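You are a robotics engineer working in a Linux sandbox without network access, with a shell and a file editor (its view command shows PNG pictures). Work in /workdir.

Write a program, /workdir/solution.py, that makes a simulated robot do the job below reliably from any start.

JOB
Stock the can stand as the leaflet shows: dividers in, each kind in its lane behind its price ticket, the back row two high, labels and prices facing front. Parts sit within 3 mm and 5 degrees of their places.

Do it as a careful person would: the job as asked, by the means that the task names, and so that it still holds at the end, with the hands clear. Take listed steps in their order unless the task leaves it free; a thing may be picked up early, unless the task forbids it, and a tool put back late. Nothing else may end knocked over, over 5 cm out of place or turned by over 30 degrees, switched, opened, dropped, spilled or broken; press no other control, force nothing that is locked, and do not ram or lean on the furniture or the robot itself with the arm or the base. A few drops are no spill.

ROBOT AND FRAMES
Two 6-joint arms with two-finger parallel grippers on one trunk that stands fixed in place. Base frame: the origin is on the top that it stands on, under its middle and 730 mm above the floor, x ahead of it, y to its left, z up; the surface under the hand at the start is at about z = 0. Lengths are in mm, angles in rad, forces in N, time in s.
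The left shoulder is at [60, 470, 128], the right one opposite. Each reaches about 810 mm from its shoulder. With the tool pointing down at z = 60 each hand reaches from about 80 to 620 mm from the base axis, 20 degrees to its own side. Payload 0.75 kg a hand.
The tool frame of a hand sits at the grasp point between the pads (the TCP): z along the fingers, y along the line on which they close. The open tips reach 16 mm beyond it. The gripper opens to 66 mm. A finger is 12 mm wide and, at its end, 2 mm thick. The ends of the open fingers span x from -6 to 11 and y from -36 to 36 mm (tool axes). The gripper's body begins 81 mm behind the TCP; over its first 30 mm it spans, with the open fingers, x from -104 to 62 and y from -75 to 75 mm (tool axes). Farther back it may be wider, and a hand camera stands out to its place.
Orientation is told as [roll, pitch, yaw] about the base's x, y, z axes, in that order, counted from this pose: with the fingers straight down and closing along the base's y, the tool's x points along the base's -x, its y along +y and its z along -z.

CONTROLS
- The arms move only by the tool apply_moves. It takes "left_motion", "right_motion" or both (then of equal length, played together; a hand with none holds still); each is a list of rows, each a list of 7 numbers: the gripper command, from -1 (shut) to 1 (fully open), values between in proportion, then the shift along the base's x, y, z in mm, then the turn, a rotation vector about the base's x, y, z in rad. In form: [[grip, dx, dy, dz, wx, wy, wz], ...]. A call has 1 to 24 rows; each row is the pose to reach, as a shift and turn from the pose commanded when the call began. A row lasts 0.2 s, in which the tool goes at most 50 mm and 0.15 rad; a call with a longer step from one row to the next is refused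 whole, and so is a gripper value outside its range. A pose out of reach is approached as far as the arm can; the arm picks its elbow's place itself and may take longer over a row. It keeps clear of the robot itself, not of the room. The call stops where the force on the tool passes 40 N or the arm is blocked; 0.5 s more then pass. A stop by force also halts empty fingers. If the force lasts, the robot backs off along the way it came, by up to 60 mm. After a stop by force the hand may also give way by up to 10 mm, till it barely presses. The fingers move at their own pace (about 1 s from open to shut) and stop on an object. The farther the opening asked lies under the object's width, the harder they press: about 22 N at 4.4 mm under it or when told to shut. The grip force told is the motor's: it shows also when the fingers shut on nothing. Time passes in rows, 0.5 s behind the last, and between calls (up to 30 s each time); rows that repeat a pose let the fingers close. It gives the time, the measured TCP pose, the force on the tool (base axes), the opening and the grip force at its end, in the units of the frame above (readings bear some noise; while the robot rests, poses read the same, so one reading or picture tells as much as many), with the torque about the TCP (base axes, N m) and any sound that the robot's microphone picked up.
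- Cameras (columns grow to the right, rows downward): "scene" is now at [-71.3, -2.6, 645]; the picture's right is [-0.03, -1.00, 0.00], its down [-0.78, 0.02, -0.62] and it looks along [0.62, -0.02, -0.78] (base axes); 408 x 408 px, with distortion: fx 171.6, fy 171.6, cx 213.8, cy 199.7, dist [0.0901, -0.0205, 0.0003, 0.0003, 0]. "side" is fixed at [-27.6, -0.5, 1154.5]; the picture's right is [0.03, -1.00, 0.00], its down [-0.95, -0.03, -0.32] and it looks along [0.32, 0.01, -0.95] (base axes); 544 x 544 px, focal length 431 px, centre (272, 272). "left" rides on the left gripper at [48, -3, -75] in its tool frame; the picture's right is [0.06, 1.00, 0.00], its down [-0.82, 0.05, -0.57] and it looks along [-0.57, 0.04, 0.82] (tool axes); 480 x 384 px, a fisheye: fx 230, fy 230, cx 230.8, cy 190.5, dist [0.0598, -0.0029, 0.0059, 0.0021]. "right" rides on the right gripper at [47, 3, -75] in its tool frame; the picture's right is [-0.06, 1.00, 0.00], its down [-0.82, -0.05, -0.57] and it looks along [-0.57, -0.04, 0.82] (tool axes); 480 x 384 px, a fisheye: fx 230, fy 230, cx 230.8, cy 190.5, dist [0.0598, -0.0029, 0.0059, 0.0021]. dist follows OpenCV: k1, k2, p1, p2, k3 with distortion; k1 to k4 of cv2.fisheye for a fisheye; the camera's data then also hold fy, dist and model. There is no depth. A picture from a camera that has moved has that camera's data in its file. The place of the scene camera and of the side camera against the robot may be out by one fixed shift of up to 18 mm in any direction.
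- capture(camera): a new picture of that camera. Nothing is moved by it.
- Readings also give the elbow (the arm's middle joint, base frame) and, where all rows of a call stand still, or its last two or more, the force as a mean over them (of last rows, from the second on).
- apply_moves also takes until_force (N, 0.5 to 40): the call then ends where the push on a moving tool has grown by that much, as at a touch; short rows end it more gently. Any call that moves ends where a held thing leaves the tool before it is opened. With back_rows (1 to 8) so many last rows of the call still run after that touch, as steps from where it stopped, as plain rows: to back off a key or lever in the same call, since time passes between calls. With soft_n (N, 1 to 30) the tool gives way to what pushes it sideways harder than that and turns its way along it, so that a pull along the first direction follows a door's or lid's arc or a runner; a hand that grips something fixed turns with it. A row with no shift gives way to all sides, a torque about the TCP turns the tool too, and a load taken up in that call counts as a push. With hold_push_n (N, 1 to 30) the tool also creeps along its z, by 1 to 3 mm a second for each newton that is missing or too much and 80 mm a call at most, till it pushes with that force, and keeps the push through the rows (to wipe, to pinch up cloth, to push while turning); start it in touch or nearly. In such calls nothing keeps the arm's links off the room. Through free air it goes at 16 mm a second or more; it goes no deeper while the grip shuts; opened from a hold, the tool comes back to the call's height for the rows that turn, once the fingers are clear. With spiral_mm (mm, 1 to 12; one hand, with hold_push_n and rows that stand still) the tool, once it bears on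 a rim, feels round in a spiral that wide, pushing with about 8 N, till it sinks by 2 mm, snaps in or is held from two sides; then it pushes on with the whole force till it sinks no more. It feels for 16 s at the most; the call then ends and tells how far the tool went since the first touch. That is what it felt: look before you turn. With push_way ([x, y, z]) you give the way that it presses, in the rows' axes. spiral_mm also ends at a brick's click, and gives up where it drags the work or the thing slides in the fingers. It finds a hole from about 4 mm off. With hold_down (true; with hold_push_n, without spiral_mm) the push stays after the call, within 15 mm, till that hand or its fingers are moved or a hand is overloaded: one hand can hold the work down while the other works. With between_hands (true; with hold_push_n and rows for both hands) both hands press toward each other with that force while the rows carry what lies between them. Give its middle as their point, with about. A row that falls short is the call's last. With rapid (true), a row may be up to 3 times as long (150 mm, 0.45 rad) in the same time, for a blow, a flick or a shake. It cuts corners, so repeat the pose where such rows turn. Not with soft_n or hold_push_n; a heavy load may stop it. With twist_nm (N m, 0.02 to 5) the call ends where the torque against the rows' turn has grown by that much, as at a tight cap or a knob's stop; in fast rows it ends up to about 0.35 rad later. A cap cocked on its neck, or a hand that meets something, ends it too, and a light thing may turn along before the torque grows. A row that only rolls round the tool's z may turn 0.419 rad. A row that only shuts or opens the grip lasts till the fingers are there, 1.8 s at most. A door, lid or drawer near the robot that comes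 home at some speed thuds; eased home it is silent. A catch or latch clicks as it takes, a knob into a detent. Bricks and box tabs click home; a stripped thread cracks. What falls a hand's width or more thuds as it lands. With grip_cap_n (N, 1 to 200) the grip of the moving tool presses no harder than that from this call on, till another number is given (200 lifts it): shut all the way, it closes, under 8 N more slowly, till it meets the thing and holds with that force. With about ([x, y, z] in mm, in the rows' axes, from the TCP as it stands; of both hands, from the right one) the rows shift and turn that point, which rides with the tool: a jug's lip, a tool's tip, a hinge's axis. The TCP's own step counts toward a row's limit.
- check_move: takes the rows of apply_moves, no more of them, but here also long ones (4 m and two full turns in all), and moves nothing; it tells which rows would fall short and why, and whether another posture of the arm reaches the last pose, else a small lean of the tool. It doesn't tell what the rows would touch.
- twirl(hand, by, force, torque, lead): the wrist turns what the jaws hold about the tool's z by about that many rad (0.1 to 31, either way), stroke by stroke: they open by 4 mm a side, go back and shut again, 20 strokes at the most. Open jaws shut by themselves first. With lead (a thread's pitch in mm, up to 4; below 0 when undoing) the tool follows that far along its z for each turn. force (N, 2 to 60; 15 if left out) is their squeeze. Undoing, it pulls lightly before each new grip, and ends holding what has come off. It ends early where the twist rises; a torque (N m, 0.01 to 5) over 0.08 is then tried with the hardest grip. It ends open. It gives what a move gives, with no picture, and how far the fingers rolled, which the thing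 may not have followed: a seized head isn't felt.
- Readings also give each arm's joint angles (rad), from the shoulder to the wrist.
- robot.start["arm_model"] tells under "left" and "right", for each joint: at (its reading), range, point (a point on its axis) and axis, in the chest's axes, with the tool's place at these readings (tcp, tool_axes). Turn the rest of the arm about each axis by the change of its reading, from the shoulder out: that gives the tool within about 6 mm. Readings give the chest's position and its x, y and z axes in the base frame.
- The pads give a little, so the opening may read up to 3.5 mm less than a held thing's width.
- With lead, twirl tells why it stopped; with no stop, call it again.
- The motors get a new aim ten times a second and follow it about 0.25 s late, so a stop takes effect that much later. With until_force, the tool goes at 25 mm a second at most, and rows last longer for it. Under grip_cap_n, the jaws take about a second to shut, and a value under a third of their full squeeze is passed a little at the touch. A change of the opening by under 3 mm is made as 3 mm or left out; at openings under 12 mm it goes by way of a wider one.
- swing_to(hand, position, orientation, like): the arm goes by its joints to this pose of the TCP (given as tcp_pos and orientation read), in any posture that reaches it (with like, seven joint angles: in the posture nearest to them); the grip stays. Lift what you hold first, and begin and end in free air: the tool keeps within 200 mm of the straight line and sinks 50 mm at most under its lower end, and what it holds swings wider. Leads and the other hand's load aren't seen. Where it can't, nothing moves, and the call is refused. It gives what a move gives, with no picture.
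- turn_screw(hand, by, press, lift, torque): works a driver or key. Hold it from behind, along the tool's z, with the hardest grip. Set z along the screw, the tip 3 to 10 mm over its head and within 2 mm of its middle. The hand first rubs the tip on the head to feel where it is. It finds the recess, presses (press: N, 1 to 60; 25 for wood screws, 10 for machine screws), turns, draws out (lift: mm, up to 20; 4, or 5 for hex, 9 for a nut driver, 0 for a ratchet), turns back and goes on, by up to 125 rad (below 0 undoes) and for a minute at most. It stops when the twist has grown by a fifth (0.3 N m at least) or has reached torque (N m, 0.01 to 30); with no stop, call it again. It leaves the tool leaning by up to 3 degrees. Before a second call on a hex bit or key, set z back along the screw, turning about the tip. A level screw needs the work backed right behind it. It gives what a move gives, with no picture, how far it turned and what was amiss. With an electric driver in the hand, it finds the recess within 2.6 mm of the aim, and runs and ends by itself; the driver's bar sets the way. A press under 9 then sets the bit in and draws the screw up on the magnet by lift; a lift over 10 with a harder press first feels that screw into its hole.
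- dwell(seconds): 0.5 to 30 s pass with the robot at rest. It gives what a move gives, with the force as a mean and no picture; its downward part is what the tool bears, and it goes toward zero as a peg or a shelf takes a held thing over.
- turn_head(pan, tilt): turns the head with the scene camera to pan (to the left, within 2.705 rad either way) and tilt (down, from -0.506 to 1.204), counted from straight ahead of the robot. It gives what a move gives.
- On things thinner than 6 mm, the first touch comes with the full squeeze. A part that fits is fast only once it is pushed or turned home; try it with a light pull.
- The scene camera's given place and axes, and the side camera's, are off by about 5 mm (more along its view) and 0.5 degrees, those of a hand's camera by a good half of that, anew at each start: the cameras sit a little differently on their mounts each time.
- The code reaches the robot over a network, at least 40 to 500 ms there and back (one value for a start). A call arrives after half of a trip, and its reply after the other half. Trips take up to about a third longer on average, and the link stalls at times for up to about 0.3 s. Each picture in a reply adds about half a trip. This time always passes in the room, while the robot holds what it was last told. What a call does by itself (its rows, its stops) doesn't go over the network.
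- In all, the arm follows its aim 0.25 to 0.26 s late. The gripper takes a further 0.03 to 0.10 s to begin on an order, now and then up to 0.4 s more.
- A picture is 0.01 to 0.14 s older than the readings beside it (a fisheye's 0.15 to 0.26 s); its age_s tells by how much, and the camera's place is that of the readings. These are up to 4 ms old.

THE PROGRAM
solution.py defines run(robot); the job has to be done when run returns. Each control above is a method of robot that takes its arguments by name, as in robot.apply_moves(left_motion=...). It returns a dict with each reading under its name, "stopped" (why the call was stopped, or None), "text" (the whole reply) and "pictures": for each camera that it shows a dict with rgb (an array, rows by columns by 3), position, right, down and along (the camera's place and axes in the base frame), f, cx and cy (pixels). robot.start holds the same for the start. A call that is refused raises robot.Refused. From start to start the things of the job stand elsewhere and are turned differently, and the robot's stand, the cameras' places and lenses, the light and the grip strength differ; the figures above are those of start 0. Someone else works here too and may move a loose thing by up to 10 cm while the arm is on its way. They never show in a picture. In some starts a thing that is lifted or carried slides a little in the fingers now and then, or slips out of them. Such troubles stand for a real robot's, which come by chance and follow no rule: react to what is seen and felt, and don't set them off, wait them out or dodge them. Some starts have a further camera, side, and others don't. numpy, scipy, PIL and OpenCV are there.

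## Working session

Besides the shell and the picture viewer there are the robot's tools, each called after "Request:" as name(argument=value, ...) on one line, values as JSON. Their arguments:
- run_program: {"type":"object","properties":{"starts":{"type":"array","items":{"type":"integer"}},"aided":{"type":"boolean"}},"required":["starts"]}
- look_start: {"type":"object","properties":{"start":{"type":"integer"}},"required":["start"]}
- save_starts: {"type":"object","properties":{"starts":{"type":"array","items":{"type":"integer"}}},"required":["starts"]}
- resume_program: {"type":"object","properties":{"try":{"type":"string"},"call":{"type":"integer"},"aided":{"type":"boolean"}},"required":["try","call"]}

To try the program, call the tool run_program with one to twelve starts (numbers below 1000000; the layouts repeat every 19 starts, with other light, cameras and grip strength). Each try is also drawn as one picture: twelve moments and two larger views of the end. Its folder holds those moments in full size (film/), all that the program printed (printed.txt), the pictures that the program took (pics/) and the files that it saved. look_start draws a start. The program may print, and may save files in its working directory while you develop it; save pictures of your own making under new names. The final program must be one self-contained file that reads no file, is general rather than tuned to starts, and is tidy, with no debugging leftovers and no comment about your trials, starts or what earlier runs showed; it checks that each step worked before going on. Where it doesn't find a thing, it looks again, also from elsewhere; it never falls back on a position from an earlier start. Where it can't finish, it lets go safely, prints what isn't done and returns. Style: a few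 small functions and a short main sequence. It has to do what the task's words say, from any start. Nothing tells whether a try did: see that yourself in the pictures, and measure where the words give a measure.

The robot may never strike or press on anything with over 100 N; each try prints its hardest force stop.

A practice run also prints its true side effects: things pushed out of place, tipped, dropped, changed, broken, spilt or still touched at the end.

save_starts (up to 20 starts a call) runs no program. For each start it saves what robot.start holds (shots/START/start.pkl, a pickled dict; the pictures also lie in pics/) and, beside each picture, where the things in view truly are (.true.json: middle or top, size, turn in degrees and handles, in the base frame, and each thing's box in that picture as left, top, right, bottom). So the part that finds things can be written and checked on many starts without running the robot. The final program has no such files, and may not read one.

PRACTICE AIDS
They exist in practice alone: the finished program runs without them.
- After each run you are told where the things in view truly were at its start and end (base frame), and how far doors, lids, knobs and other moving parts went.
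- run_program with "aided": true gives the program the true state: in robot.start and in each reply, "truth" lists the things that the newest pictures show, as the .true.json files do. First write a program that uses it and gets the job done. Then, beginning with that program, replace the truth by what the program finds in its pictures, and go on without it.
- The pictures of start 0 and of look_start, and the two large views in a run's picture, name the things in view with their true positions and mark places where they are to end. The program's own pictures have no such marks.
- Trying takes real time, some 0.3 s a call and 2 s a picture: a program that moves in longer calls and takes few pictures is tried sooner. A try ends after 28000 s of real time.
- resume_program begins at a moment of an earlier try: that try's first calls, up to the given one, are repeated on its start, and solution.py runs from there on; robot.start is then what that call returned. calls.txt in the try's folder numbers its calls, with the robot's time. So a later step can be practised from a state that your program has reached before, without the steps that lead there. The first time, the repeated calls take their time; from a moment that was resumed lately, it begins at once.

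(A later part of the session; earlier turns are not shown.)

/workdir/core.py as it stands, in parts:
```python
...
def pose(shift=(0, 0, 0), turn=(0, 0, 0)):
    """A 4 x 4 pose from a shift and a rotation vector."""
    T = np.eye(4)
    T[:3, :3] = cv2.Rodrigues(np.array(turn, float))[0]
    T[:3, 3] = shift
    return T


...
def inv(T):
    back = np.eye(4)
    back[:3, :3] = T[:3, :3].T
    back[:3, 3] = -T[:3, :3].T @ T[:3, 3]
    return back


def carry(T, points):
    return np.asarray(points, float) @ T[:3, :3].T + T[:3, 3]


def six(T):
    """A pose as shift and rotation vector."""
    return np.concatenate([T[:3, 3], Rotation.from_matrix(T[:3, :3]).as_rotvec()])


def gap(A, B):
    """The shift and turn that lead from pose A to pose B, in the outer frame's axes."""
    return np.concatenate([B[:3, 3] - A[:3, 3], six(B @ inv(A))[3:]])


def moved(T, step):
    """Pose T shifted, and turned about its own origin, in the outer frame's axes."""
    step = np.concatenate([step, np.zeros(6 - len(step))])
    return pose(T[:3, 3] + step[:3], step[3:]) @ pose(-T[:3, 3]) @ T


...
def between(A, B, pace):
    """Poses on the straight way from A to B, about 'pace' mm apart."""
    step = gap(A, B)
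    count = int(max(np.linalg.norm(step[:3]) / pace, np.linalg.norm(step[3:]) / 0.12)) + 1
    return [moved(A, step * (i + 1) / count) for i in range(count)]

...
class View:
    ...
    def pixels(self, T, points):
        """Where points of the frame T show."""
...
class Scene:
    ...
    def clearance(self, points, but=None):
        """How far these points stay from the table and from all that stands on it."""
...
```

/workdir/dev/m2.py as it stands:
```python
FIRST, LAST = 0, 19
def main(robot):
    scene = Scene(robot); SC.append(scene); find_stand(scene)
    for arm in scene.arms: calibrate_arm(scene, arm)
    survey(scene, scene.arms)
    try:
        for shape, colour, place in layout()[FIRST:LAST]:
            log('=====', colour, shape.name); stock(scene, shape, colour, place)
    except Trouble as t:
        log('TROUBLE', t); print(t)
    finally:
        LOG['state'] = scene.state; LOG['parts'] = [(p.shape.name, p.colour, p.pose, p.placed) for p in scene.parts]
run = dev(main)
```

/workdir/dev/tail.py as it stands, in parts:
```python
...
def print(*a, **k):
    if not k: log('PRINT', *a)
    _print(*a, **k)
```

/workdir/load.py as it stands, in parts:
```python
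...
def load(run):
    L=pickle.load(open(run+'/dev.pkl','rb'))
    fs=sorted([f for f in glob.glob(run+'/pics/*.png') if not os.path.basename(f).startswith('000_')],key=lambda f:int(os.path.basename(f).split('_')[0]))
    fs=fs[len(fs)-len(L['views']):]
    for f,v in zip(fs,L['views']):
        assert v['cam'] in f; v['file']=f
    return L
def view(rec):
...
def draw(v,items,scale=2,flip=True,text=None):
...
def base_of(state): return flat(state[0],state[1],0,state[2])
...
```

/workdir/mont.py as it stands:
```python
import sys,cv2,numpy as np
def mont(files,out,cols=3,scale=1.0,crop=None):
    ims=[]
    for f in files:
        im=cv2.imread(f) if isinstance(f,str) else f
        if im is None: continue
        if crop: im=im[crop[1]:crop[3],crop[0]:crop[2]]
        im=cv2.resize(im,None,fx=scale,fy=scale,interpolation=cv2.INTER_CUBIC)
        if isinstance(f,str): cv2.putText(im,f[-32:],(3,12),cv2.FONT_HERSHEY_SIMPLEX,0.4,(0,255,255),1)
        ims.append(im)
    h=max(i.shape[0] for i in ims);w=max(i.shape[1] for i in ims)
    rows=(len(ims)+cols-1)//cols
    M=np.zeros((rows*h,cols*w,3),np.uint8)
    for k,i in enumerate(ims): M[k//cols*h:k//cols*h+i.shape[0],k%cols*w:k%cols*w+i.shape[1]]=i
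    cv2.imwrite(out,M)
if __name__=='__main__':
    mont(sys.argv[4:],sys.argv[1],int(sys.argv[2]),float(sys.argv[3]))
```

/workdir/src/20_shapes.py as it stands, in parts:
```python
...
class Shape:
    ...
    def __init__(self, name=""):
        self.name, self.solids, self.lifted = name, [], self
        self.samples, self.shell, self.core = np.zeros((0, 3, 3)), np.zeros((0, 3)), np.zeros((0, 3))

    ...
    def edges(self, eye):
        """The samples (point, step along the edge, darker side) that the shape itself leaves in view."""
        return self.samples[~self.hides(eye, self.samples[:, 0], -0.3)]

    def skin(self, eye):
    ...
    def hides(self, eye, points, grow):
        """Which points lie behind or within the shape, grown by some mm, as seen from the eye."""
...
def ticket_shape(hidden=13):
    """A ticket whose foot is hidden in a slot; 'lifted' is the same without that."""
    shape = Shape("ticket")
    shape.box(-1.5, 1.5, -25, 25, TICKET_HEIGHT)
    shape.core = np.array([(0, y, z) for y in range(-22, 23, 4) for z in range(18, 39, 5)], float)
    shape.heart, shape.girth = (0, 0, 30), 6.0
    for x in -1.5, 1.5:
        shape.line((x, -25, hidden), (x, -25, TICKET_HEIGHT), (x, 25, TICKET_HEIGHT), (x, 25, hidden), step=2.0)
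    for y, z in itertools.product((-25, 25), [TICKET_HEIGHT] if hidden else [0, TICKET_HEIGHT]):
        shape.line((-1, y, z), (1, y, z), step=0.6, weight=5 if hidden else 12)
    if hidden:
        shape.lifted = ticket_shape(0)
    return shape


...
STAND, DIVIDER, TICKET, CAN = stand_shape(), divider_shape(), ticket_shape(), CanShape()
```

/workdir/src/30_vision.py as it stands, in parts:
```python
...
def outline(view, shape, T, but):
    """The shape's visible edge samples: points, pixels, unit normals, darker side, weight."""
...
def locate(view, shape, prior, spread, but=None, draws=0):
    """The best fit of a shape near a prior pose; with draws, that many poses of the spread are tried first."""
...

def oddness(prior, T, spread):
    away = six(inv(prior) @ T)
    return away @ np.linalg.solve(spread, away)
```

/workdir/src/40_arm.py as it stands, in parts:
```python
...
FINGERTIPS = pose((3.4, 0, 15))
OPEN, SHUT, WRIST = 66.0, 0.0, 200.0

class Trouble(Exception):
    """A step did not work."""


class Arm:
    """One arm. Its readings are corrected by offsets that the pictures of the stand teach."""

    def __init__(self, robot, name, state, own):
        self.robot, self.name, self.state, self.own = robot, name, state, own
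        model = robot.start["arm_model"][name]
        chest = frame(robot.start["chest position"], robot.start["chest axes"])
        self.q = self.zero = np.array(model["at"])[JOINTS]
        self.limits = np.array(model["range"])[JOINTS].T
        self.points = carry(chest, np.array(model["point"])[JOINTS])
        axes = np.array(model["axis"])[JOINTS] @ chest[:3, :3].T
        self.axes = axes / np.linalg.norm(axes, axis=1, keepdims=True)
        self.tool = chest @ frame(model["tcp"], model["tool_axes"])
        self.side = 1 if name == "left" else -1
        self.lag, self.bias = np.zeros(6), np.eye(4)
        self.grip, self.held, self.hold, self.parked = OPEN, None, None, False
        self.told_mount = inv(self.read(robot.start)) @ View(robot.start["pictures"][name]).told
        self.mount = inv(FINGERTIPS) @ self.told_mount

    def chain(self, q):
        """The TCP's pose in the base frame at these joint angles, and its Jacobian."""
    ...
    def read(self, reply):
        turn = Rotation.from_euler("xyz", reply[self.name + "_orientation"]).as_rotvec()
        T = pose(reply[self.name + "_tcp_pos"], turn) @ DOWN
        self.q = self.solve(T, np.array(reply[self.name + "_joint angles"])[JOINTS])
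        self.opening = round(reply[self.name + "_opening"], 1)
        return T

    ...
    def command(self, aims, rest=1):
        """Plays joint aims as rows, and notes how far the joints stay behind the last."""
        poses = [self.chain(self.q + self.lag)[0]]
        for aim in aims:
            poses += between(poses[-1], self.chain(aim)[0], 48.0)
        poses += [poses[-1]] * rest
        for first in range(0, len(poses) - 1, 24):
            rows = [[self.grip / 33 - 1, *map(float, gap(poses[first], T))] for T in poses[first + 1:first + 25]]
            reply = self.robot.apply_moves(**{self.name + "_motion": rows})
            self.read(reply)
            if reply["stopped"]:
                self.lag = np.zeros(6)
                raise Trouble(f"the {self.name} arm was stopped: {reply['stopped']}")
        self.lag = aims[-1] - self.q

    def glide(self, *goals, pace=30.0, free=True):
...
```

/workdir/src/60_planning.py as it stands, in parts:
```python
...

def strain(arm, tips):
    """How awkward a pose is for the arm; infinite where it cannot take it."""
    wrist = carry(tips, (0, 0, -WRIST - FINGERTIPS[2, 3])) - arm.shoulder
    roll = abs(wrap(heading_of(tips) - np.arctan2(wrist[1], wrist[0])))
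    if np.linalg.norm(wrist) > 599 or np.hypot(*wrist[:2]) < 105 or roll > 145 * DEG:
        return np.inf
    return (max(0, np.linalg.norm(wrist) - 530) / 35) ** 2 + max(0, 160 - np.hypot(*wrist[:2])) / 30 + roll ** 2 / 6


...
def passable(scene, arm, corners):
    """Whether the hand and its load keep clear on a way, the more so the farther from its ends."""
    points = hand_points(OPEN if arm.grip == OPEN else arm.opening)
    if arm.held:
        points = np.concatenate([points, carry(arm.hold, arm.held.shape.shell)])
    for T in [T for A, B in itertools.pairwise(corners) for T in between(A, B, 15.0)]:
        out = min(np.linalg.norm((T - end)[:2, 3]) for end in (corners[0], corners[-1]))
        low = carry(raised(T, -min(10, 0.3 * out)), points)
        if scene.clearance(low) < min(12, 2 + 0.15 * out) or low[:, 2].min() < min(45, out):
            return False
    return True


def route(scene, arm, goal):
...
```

View /workdir/start0/pics/000_side.png

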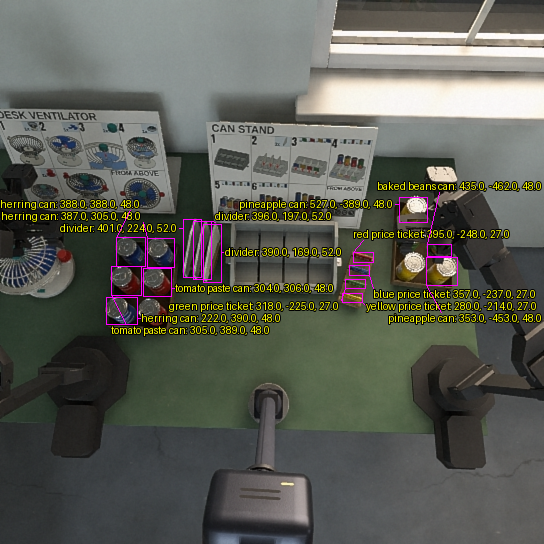

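```bash
cd /workdir && ./lg 016_start14 0 2000 'look|glide' 170 | tail -90
```

```text
[376] PUT
[378] hold sup 0.65 amt 48 op 1.8 step [-0.1 0.1 0. -0. -0.3 0. ] pose [11.8 -34.5 53.1 0.8 -0.8 0.3] TRUE [308. -65. 74.] yaw 0 tilt 1 z 54.0
[380] hold sup 0.69 amt 47 op 1.8 step [0. 0.1 0. -0. 0.4 0. ] pose [11.8 -33.2 33. 7.2 0.4 -0.4] TRUE [308. -66. 54.] yaw -1 tilt 7 z 31.0
[381] dip -3.3 did [-0.2 0.9 3.7 0.2 -0.1 0. ] at [11.5 -32.3 36.7 7.4 0.3 -0.4] Fz -2.0
[382] nudge [-1.1 0.8] did [-0.9 1.1 1.6 0.8 -0.1 0.4] at [10.6 -31.1 38.3 8.1 0.2 0. ] Fz -1.2
[383] dip 6.7 did [-0.8 -0.1 -4.2 -0.4 0.3 -0.1] at [9.9 -31.3 34.1 7.8 0.5 -0.1] Fz 1.4
[384] feel [1.5 0. 3.5] did [-0.2 -1.4 -5.2 -0.5 0.3 -0. ] at [9.7 -32.6 28.9 7.3 0.8 -0.1] Fz 2.7
[385] feel [1.5 0. 3.5] did [0.4 1.3 -4.4 0. 0. 0.1] at [10.1 -31.3 24.5 7.3 0.8 0. ] Fz 2.2
[385] ENTER red ticket True
[387] LET_GO
[392] sight red ticket True sup 0.62 amt 56 tint [49 60] pose [10.1 -34. 10.9 0.9 -0.4 -0.1] step [-0.1 0.1 -3.1 0.9 -0.4 -0.1] TRUE [306. -64. 34.] yaw 0 tilt 1 z 14.0
[392] PLAN red ticket right head 90 tilt 0 from [10.1 -34. 10.9 -0.1] to [10.2 -34.1 14. 0. ]
[394] sight red ticket True sup 0.64 amt 56 tint [49 60] pose [10.1 -33.9 11. 1.1 -0.5 -0.1] step [-0. 0.1 0.2 0.2 -0.2 -0.1] TRUE [306. -64. 34.] yaw 0 tilt 1 z 14.0
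[394] TAKE
[396] sight red ticket True sup 0.75 amt 64 tint [60 60] pose [10.5 -33.9 12.4 0.6 0. 0. ] step [0.4 -0. 1.3 -0.5 0.5 0.2] TRUE [306. -64. 34.] yaw 0 tilt 1 z 14.0
[399] nudge [1.5 0.8] did [2.1 -0.1 -1.7 0.1 -0.7 0.1] at [10.8 -35.2 32.3] Fz 3.0
[402] hold sup 0.66 amt 57 op 1.8 step [-1. 0.1 -0.7 -0. -0.2 0.1] pose [10.4 -33.2 42.9 0.5 -0.3 0.1] TRUE [307. -63. 64.] yaw 0 tilt 0 z 44.0
[402] PUT
[404] hold sup 0.60 amt 48 op 1.8 step [-0.1 0. 0.1 -0. -0. 0.1] pose [9.4 -35. 50.4 0.2 -0.1 0.2] TRUE [306. -65. 71.] yaw 0 tilt 1 z 51.0
[406] hold sup 0.65 amt 49 op 1.8 step [-0.1 0. 0.1 -0. 0.1 0. ] pose [13.2 -33.4 39.2 7.8 0.1 -0.2] TRUE [309. -66. 60.] yaw 0 tilt 7 z 37.0
[407] nudge [-2.6 1.7] did [-2.4 1.9 0.4 0.6 0.4 -0.1] at [10.8 -31.4 39.6 8.4 0.5 -0.3] Fz -0.6
[408] dip 8.0 did [-1.6 -1.4 -5.6 -0.4 0.7 0. ] at [9.2 -32.9 34. 7.9 1.1 -0.3] Fz 0.8
[409] feel [1.5 0. 3.5] did [1.7 2.8 -4.6 0.2 -0.4 0.1] at [10.9 -30.1 29.3 8.1 0.8 -0.2] Fz 1.7
[410] feel [1.5 0. 3.5] did [-0.9 -2.2 -2.4 -0.6 0.5 -0. ] at [10. -32.3 26.9 7.5 1.2 -0.3] Fz 0.5
[410] ENTER red ticket True
[412] LET_GO
[417] sight red ticket True sup 0.60 amt 56 tint [49 60] pose [10.4 -34.9 12.2 1.3 0.2 0.1] step [0.2 -0.8 -1.8 1.3 0.2 0.1] TRUE [307. -65. 34.] yaw 0 tilt 4 z 14.0
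[417] ===== green ticket
[417] PLAN green ticket right head 90 tilt 0 from [59.5 -218.9 6.9 -17.4] to [10.2 -102.3 14. 0. ]
[419] sight green ticket True sup 0.73 amt 57 tint [47 60] pose [56.7 -220.3 6.7 -0.1 -0.1 -19.8] step [-2.8 -1.4 -0.3 -0.2 -0.1 -2.3] TRUE [355. -248. 27.] yaw -20 tilt 
[419] TAKE
[421] sight green ticket True sup 0.53 amt 64 tint [59 60] pose [58.5 -219.6 6.9 -0.3 0.1 -20.4] step [1.8 0.7 0.2 -0.1 0.2 -0.7] TRUE [355. -248. 27.] yaw -20 tilt 0 z 7
[423] nudge [1.6 2.1] did [1.4 1.4 0.2 0.3 -0.3 -0.8] at [58.1 -220.6 57. ] Fz -0.1
[427] hold sup 0.62 amt 51 op 1.8 step [-1.1 0.1 0.5 0. -0.1 -0. ] pose [56.9 -219.6 36.5 -0.6 0.1 -20.4] TRUE [353. -249. 57.] yaw -21 tilt 0 z 37.0
[427] PUT
[429] hold sup 0.62 amt 43 op 1.8 step [-0.2 0.1 0.2 -0. -0.1 0.1] pose [12. -100. 74.8 0.8 0.1 0. ] TRUE [309. -130. 96.] yaw 0 tilt 1 z 75.0
[431] hold sup 0.69 amt 39 op 1.8 step [-0.3 0. 0.3 0. -0.1 0. ] pose [10.8 -101.5 33.5 7.8 0.2 0.1] TRUE [307. -135. 55.] yaw 0 tilt 8 z 31.0
[432] dip -2.9 did [-0. 1. 2.6 0.3 -0.2 -0.1] at [10.8 -100.5 36.1 8.1 0. 0. ] Fz -1.4
[433] nudge [-0.5 0.8] did [0.4 0. 0.6 0.2 -0.2 -0.1] at [11.2 -100.4 36.7 8.3 -0.2 -0.1] Fz -3.2
[434] nudge [-0.8 0.8] did [-1.7 0.4 0.2 0.1 0.3 0.1] at [9.4 -100. 36.9 8.4 0.1 -0.1] Fz -2.8
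[435] dip 5.3 did [0.1 0. -2.8 -0.1 0.2 0. ] at [9.6 -100. 34.1 8.2 0.3 -0. ] Fz 2.3
[436] feel [1.5 0. 3.5] did [-0.5 -0.5 -5.4 -0.3 0.5 -0.1] at [9.1 -100.5 28.7 7.9 0.8 -0.1] Fz 1.3
[437] feel [1.5 0. 3.5] did [0.9 0.9 -3.3 0. -0.1 0. ] at [10. -99.6 25.4 7.9 0.7 -0.1] Fz 1.4
[437] ENTER green ticket True
[439] LET_GO
[444] sight green ticket True sup 0.72 amt 55 tint [46 60] pose [10.2 -103. 11.5 1.3 -0.1 0.1] step [0. -0.7 -2.5 1.3 -0.1 0.1] TRUE [307. -133. 34.] yaw 0 tilt 2 z 14.0
[444] PLAN green ticket right head 90 tilt 0 from [10.2 -103. 11.5 0.1] to [10.2 -102.3 14. 0. ]
[446] sight green ticket True sup 0.74 amt 54 tint [45 60] pose [10.2 -103.1 11.6 1.2 -0.1 0.1] step [0. -0.2 0.1 -0.2 -0.1 0. ] TRUE [307. -133. 34.] yaw 0 tilt 2 z 14.0
[446] TAKE
[448] sight green ticket True sup 0.72 amt 64 tint [60 60] pose [10.7 -103.1 12.7 -0.2 0.8 0.1] step [0.4 0.1 1. -1.4 0.9 -0. ] TRUE [307. -133. 34.] yaw 0 tilt 2 z 14.0
[454] hold sup 0.64 amt 43 op 1.8 step [-1.2 0.1 -0.3 -0. -0. 0. ] pose [10.9 -102.5 59.6 -0.5 -0.1 0.2] TRUE [307. -132. 81.] yaw 0 tilt 0 z 60.0
[454] PUT
[456] hold sup 0.63 amt 42 op 1.8 step [-0.1 0.1 0.2 -0. -0. 0. ] pose [11.3 -103.1 73.1 0.1 -0.1 -0.4] TRUE [308. -133. 94.] yaw 0 tilt 0 z 74.0
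[458] hold sup 0.65 amt 42 op 1.8 step [0. 0. 0.2 0. 0.2 0. ] pose [11. -99.2 39.3 8.2 0.1 0.1] TRUE [307. -132. 60.] yaw 0 tilt 8 z 37.0
[459] dip 7.7 did [-0.8 -0.5 -3.6 -0.2 0.3 -0. ] at [10.2 -99.8 35.7 8. 0.4 0.1] Fz 3.3
[460] feel [1.5 0. 3.5] did [-1.8 -1. -6. -0.5 0.5 0. ] at [8.4 -100.7 29.7 7.5 0.9 0. ] Fz 2.9
[461] feel [1.5 0. 3.5] did [1.7 1.4 -3.9 0.1 -0.1 0.1] at [10. -99.4 25.8 7.6 0.8 0.2] Fz 2.5
[461] ENTER green ticket True
[463] LET_GO
[468] sight green ticket True sup 0.60 amt 54 tint [41 60] pose [10. -102. 10.9 0.2 -0.5 -0. ] step [-0.2 0.3 -3.1 0.2 -0.5 -0. ] TRUE [305. -133. 34.] yaw 0 tilt 4 z 14.
[468] PLAN green ticket right head 90 tilt 0 from [10. -102. 10.9 -0. ] to [10.2 -102.3 14. 0. ]
[470] sight green ticket True sup 0.63 amt 56 tint [42 60] pose [9.9 -102. 11.2 0.2 -0.7 -0. ] step [-0.1 -0.1 0.2 -0. -0.2 -0. ] TRUE [305. -133. 34.] yaw 0 tilt 4 z 14.
[470] TAKE
[472] sight green ticket True sup 0.88 amt 65 tint [60 60] pose [9.4 -102. 11.9 0.8 -2.1 0.1] step [-0.6 -0. 0.8 0.7 -1.4 0.1] TRUE [305. -133. 34.] yaw 0 tilt 4 z 14.0
[475] nudge [0.9 0.9] did [1. 1.2 -0.5 0.3 -0.2 -0.5] at [8.5 -102.2 32.2] Fz 3.8
[478] hold sup 0.58 amt 56 op 1.8 step [-0.2 0.1 -0.8 0. 0.7 0.1] pose [7.9 -102.9 48.3 -0.1 -0.1 -0. ] TRUE [304. -133. 70.] yaw 0 tilt 0 z 50.0
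[478] PUT
[480] hold sup 0.63 amt 60 op 1.8 step [-0.1 0.1 -0.3 -0. -0.1 0.1] pose [11.6 -102.1 72.8 0. -0.2 -0.3] TRUE [308. -132. 94.] yaw 0 tilt 0 z 74.0
[482] hold sup 0.65 amt 54 op 1.8 step [-0.1 -0. 0.3 -0. -0. 0.1] pose [11.3 -100.2 38.5 8.4 0.1 -0.1] TRUE [307. -133. 59.] yaw 0 tilt 8 z 36.0
[483] nudge [-1. 0.5] did [-1.3 0.7 0.3 0.1 0.4 0.5] at [10. -99.4 38.8 8.6 0.5 0.3] Fz -3.1
[484] dip 7.2 did [-1.8 -1.4 -4.3 -0.3 0.6 0. ] at [8.2 -100.9 34.5 8.2 1.1 0.3] Fz 3.3
[485] feel [1.5 0. 3.5] did [2.2 0.5 -5. -0. -0.3 -0. ] at [10.4 -100.4 29.5 8.2 0.7 0.3] Fz 1.0
[486] feel [1.5 0. 3.5] did [-0.3 0.9 -3.6 -0.2 0.1 -0.1] at [10.1 -99.5 25.9 8. 0.8 0.1] Fz 2.8
[486] ENTER green ticket True
[488] LET_GO
[493] sight green ticket True sup 0.68 amt 56 tint [44 60] pose [10.2 -102.4 13.1 0.7 -0. 0. ] step [0. -0.1 -0.9 0.7 -0. 0. ] TRUE [306. -133. 34.] yaw 0 tilt 0 z 14.0
[493] ===== blue can
[493] PLAN blue can left head -45 tilt 20 from [111.6 360.5 5.6 -53. ] to [131.4 102.3 52.9 0. ]
[496] sight blue can True sup 0.50 amt 71 tint [53 56] pose [111.6 360.9 4.9 -0.1 0. -53. ] step [0. 0.4 -0.7 0. -0. 0. ] TRUE [408. 330. 48.] yaw -52 tilt 0 z 4.0
[496] label 0 match 0.94
[496] TAKE
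[498] sight blue can True sup 0.55 amt 116 tint [53 56] pose [111.9 360.5 4.5 0.1 -0. -53. ] step [0.3 -0.3 -0.4 0.1 -0. -0. ] TRUE [408. 330. 48.] yaw -52 tilt 0 z 4.0
[501] nudge [-0.7 -1.5] did [-1. -0.7 -0.6 -0.9 0.3 0.2] at [111.8 361.5 67.8] Fz 1.7
[504] hold sup 0.62 amt 135 op 52.0 step [-1. 0.1 0.5 -0.1 0.2 0. ] pose [111.7 362.5 33. 0.2 0.9 -52.9] TRUE [409. 331. 77.] yaw -52 tilt 0 z 32.0
[504] PUT
[505] TEXT ['stopped in row 4 (left hand): the held thing left the tool; the commanded pose is now the measured one']
[505] PRINT the left arm was stopped: stopped in row 4 (left hand): the held thing left the tool; the commanded pose is now the measured one
[505] TROUBLE the left arm was stopped: stopped in row 4 (left hand): the held thing left the tool; the commanded pose is now the measured one
[505] PRINT the left arm was stopped: stopped in row 4 (left hand): the held thing left the tool; the commanded pose is now the measured one
[505] real 855 s, cpu 67
```

```bash
cd /workdir && python3 - <<'EOF'
import re
def sub(f, a, b):
    s = open(f).read(); assert s.count(a) == 1, (f, a, s.count(a)); open(f, 'w').write(s.replace(a, b))
# --- A: commanded pose
f = 'src/40_arm.py'
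sub(f, 'OPEN, SHUT, WRIST = 66.0, 0.0, 200.0', 'OPEN, SHUT, WRIST, STRETCH = 66.0, 0.0, 200.0, 601.0')
sub(f, '''    """A step did not work."""
''', '''    """A step did not work."""


class Lost(Trouble):
    """A part has left the hand."""
''')
sub(f, '''        self.told_mount = inv(self.read(robot.start)) @ View''', '''        self.aim = self.read(robot.start)
        self.told_mount = inv(self.aim) @ View''')
sub(f, '''            poses += between(poses[-1], self.chain(aim)[0], 48.0)
        poses += [poses[-1]] * rest
        for first in range(0, len(poses) - 1, 24):
            rows = [[self.grip / 33 - 1, *map(float, gap(poses[first], T))] for T in poses[first + 1:first + 25]]
            reply = self.robot.apply_moves(**{self.name + "_motion": rows})
            self.read(reply)
            if reply["stopped"]:
                self.lag = np.zeros(6)
                raise Trouble(f"the {self.name} arm was stopped: {reply['stopped']}")
        self.lag = aims[-1] - self.q
''', '''            poses += between(poses[-1], self.chain(aim)[0], 42.0)
        poses = [self.bent(moved(self.aim, gap(poses[0], T))) for T in poses[1:] + poses[-1:] * rest]
        for first in range(0, len(poses), 24):
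            self.play_rows(poses[first:first + 24])
        self.lag = aims[-1] - self.q

    def bent(self, T):
        """A TCP pose, drawn in where it would stretch the elbow straight."""
        wrist = carry(T, (0, 0, -WRIST)) - self.points[1]
        return moved(T, wrist * min(0.0, STRETCH / np.linalg.norm(wrist) - 1))

    def play_rows(self, poses):
        rows = [[self.grip / 33 - 1, *map(float, gap(self.aim, T))] for T in poses]
        reply = self.robot.apply_moves(**{self.name + "_motion": rows})
        self.aim, reached, stopped = poses[-1], self.read(reply), reply["stopped"]
        if stopped:
            self.aim, self.lag = reached, np.zeros(6)
        if self.held and (self.opening < 1.0 or "left the tool" in (stopped or "")):
            raise Lost(f"the {self.held} has left the {self.name} hand")
        if stopped:
            raise Trouble(f"the {self.name} arm was {stopped}")
''')
# --- B: silhouettes
f = 'src/20_shapes.py'
sub(f, 'self.name, self.solids, self.lifted = name, [], self', 'self.name, self.solids, self.lifted, self.plain = name, [], self, False')
sub(f, '''        """The samples (point, step along the edge, darker side) that the shape itself leaves in view."""
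        return self.samples[~self.hides(eye, self.samples[:, 0], -0.3)]
''', '''        """The samples (point, step along the edge, darker side) in view; a plain shape shows only its outline."""
        points = self.samples[:, 0]
        return self.samples[~self.hides(eye, points + self.plain * (points - eye), -0.1 if self.plain else -0.3)]
''')
sub(f, '''        shape.lifted = ticket_shape(0)''', '''        shape.lifted, shape.plain = ticket_shape(0), True''')
# --- E
f = 'src/30_vision.py'
sub(f, '''def oddness(''', '''def relocate(view, shape, prior, spread, wide, but):
    """Fits a shape near its prior pose, and much farther from it where that is clearly better."""
    fit = locate(view, shape, prior, spread, but, draws=600)
    if fit.support < 0.6:
        far = locate(view, shape, prior, wide, but, draws=6000)
        if far.support > max(0.42, fit.support + 0.1):
            return far
    return fit


def oddness(''')
f = 'src/60_planning.py'
sub(f, '''def strain(arm, tips):
    """How awkward a pose is for the arm; infinite where it cannot take it."""
    wrist = carry(tips, (0, 0, -WRIST - FINGERTIPS[2, 3])) - arm.shoulder
''', '''def wrist_of(arm, tips):
    """The line from the shoulder to the wrist."""
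    return carry(tips, (0, 0, -WRIST - FINGERTIPS[2, 3])) - arm.shoulder


def strain(arm, tips):
    """How awkward a pose is for the arm; infinite where it cannot take it."""
    wrist = wrist_of(arm, tips)
''')
sub(f, '''        if scene.clearance(low) < min(12, 2 + 0.15 * out) or low[:, 2].min() < min(45, out):
            return False
''', '''        if scene.clearance(low) < min(12, 2 + 0.15 * out) or low[:, 2].min() < min(45, out):
            return False
        if np.linalg.norm(wrist_of(arm, T)) > STRETCH + 8:
            return False
''')
EOF
./build.sh dev/m2.py; cat > t25.py <<'EOF'
# ticket fits: plain vs creases against truth
from load import *
import sys
for run in sys.argv[1:]:
    L=load('runs/'+run); base=base_of(L['state']) if 'state' in L else None
    for r in L['views']:
        for f in r['fits']:
            if f['shape']=='TICKET' and not r.get('held') and 'mount' in r and len([g for g in r['fits'] if g['shape']=='TICKET'])==1:
                v=view(r); 
                key=min([a for a in v.around if a[1] is TICKET],key=lambda a:np.linalg.norm((a[2]-f['prior'])[:3,3]))[0]
                out=[]
                for plain in False,True:
                    TICKET.plain=plain
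                    g=locate(v,TICKET,f['prior'],f['spread'],key,600)
                    out.append('sup %.2f amt %3.0f %s'%(g.support,g.amount,np.r_[g.pose[:3,3],np.degrees(six(g.pose)[3:])]))
                print(run,r['call'],*out)
EOF
OMP_NUM_THREADS=1 python3 t25.py 016_start14 016_start4 016_start10 | sed -E 's/ +/ /g' | awk 'NR%2==0' | head -50
```

```text
016_start14 178 sup 0.69 amt 68 [ 97.4 -231.3 7.2 -0.3 -0.1 -18.5] sup 0.85 amt 37 [ 97.5 -231.5 7.2 0.2 -0.3 -18.3]
016_start14 215 sup 0.56 amt 58 [ 10.1 101.8 12.7 1.7 -0.3 0.2] sup 0.86 amt 32 [ 10. 101.5 12.6 1.2 -0.4 0.3]
016_start14 260 sup 0.58 amt 56 [ 10.1 102.1 11.7 -2.3 -0.3 0.1] sup 0.83 amt 31 [ 10.3 102.7 12.6 -0.4 0.2 -0. ]
016_start14 264 sup 0.64 amt 66 [ 10.3 102.1 12.5 -1.2 -0.2 0.3] sup 0.65 amt 61 [ 10.3 102.1 12.6 -1.6 -0.1 0.2]
016_start14 313 sup 0.56 amt 56 [ 10.1 102. 12. -2.8 -0.4 0.2] sup 0.78 amt 31 [ 10.3 102.7 12.8 -0.6 0.2 0.1]
016_start14 341 sup 0.65 amt 56 [ 10.1 102.2 12.1 -1.3 -0.2 0. ] sup 0.79 amt 31 [ 10.4 102.5 13.6 -0. 0.4 0. ]
016_start14 346 sup 0.70 amt 65 [ 20.8 -206. 6.1 -0.1 -0.1 -18.9] sup 0.94 amt 35 [ 21. -205.9 6.1 -0.1 -0.1 -18.3]
016_start14 369 sup 0.76 amt 56 [ 135.8 -245. 7.1 -0.2 0.1 -19. ] sup 0.70 amt 31 [ 133.9 -245. 7.3 0.3 0.1 -21.6]
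016_start14 392 sup 0.62 amt 56 [ 10.1 -34. 10.9 0.9 -0.4 -0.1] sup 0.83 amt 31 [ 10.4 -34.4 12.7 -0.8 0.3 -0. ]
016_start14 396 sup 0.75 amt 64 [ 10.5 -33.9 12.4 0.6 0. 0. ] sup 0.86 amt 35 [ 10.5 -33.9 12.4 0.4 -0.1 -0.2]
016_start14 419 sup 0.73 amt 57 [ 56.7 -220.3 6.7 -0.1 -0.1 -19.8] sup 0.73 amt 31 [ 57. -219.8 6.6 -0.2 0.1 -20.3]
016_start14 444 sup 0.72 amt 55 [ 10.2 -103. 11.5 1.3 -0.1 0.1] sup 0.82 amt 30 [ 10.2 -102.7 11.7 1.3 0. 0. ]
016_start14 448 sup 0.72 amt 64 [ 10.7 -103.1 12.7 -0.2 0.8 0.1] sup 0.78 amt 35 [ 10.6 -103.1 12.9 0.1 0.6 -0. ]
016_start14 470 sup 0.63 amt 56 [ 9.9 -102. 11.2 0.2 -0.7 -0. ] sup 0.70 amt 30 [ 9.9 -102.2 10.6 -0.5 -0.8 0. ]
016_start14 493 sup 0.68 amt 56 [ 10.2 -102.4 13.1 0.7 -0. 0. ] sup 0.75 amt 30 [ 10.2 -102.9 12.1 -0.5 0.1 0.1]
016_start4 218 sup 0.65 amt 68 [ -12.6 -213.5 7.1 -0.4 -0.5 -3.1] sup 0.86 amt 37 [ -12.7 -213.5 7.1 -0. -0.1 -2.7]
016_start4 242 sup 0.33 amt 53 [ -99.6 -219.5 7.2 -0.2 -0.4 -3.5] sup 0.52 amt 29 [ -98.8 -222. 7.2 -0. -0.3 -3.3]
016_start4 272 sup 0.74 amt 65 [ -96.6 -207.4 3.9 0.2 -1.6 -3.2] sup 0.79 amt 38 [ -96.7 -207.1 3.8 -0. -1.4 -2.9]
016_start4 295 sup 0.41 amt 56 [10.1 34.3 11.8 0.1 -0.7 -0.1] sup 0.87 amt 31 [10.1 34.5 12.6 -0.7 -0.4 -0.1]
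016_start4 317 sup 0.47 amt 56 [10. 34.2 12.2 0.6 -0.4 0.1] sup 0.86 amt 30 [10.1 34.3 12.1 -0.4 -0.3 0. ]
016_start4 347 sup 0.75 amt 66 [ 21.7 -214.1 6.9 -0.2 -0. -2.4] sup 0.80 amt 43 [ 21.6 -214.4 7.2 0.2 -0.2 -2.6]
016_start4 397 sup 0.34 amt 57 [ 10.2 -34.3 11.4 2.1 -0.3 -0. ] sup 0.77 amt 32 [ 10.4 -34.8 13.3 -0.2 0.3 0.1]
016_start10 144 sup 0.83 amt 67 [ -34.8 -176.5 6.8 -0.3 0.3 -23.4] sup 0.86 amt 61 [ -34.9 -176.6 6.9 -0.1 0.3 -23.4]
```

```bash
cd /workdir && grep -h "sight white" runs/016_start*/dev.txt | sed -E 's/ +/ /g; s/step \[[^]]*\]//' | awk '{print}' | grep -E "z 8.0" | head -12 | cut -c1-170; cat > t26.py <<'EOF'
from load import *
from mont import mont
L=load('runs/016_start14'); ims=[]
for r in L['views']:
    if r['call'] in (470,444,392,369):
        f=[f for f in r['fits'] if f['shape']=='TICKET'][-1]; v=view(r)
        key=min([a for a in v.around if a[1] is TICKET],key=lambda a:np.linalg.norm((a[2]-f['prior'])[:3,3]))[0]
        g=locate(v,TICKET,f['prior'],f['spread'],key,600)
        c=v.pixels(g.pose,[(0,0,27)])[0].astype(int)
        im=draw(v,[(TICKET,g.pose,(255,0,255))],4,flip=False)[max(0,c[1]-55)*4:(c[1]+55)*4,max(0,c[0]-60)*4:(c[0]+60)*4][::-1,::-1].copy()
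        ims.append(im)
mont(ims,'v/a.png',2)
EOF
python3 t26.py
```

```text
[80 165s] sight white divider True sup 0.94 amt 90 tint [40 40] pose [91.9 68.3 8.1 0. 0.3 -0.1]  TRUE [388. 38. 53.] yaw 0 tilt 0 z 8.0
[83 172s] sight white divider True sup 0.83 amt 76 tint [39 39] pose [92.1 68.2 8.1 -0. -0.1 -0. ]  TRUE [388. 38. 53.] yaw 0 tilt 0 z 8.0
[85 175s] sight white divider True sup 0.92 amt 80 tint [39 39] pose [92.1 68.4 7.2 0. -0. -0.1]  TRUE [388. 38. 53.] yaw 0 tilt 0 z 8.0
[124 250s] sight white divider True sup 0.89 amt 91 tint [40 40] pose [ 91.6 -68.2 8.4 -0. 0.3 0. ]  TRUE [388. -98. 53.] yaw 0 tilt 0 z 8.0
[75 171s] sight white divider True sup 0.92 amt 93 tint [40 40] pose [91.9 0. 8.8 0.1 0. -0.1]  TRUE [388. -30. 53.] yaw 0 tilt 0 z 8.0
[78 180s] sight white divider True sup 0.91 amt 86 tint [21 40] pose [92.3 -0.1 7.9 0.1 0. -0. ]  TRUE [388. -30. 53.] yaw 0 tilt 0 z 8.0
[80 182s] sight white divider True sup 0.94 amt 84 tint [44 44] pose [92.3 -0.1 7.9 0.1 0.1 -0.1]  TRUE [388. -30. 53.] yaw 0 tilt 0 z 8.0
[108 242s] sight white divider True sup 0.92 amt 93 tint [26 40] pose [ 91.7 -68.2 8.6 -0.1 0.5 0. ]  TRUE [388. -98. 53.] yaw 0 tilt 0 z 8.0
[79 143s] sight white divider True sup 0.93 amt 94 tint [40 40] pose [ 91.7 -68.1 9. -0.1 0.4 0. ]  TRUE [ 388. -198. 53.] yaw 0 tilt 0 z 8.0
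[109 191s] sight white divider True sup 0.93 amt 95 tint [40 40] pose [91.5 0.1 8. -0.1 0.5 -0. ]  TRUE [ 388. -130. 53.] yaw 0 tilt 0 z 8.0
[139 241s] sight white divider True sup 0.84 amt 109 tint [42 42] pose [91. 68.1 9.8 -0.2 -0.8 0. ]  TRUE [386. -62. 53.] yaw 0 tilt 0 z 8.0
[77 147s] sight white divider True sup 0.87 amt 108 tint [42 42] pose [91.7 68.2 10.2 -0. 0. -0.1]  TRUE [388. 38. 53.] yaw 0 tilt 0 z 8.0
```

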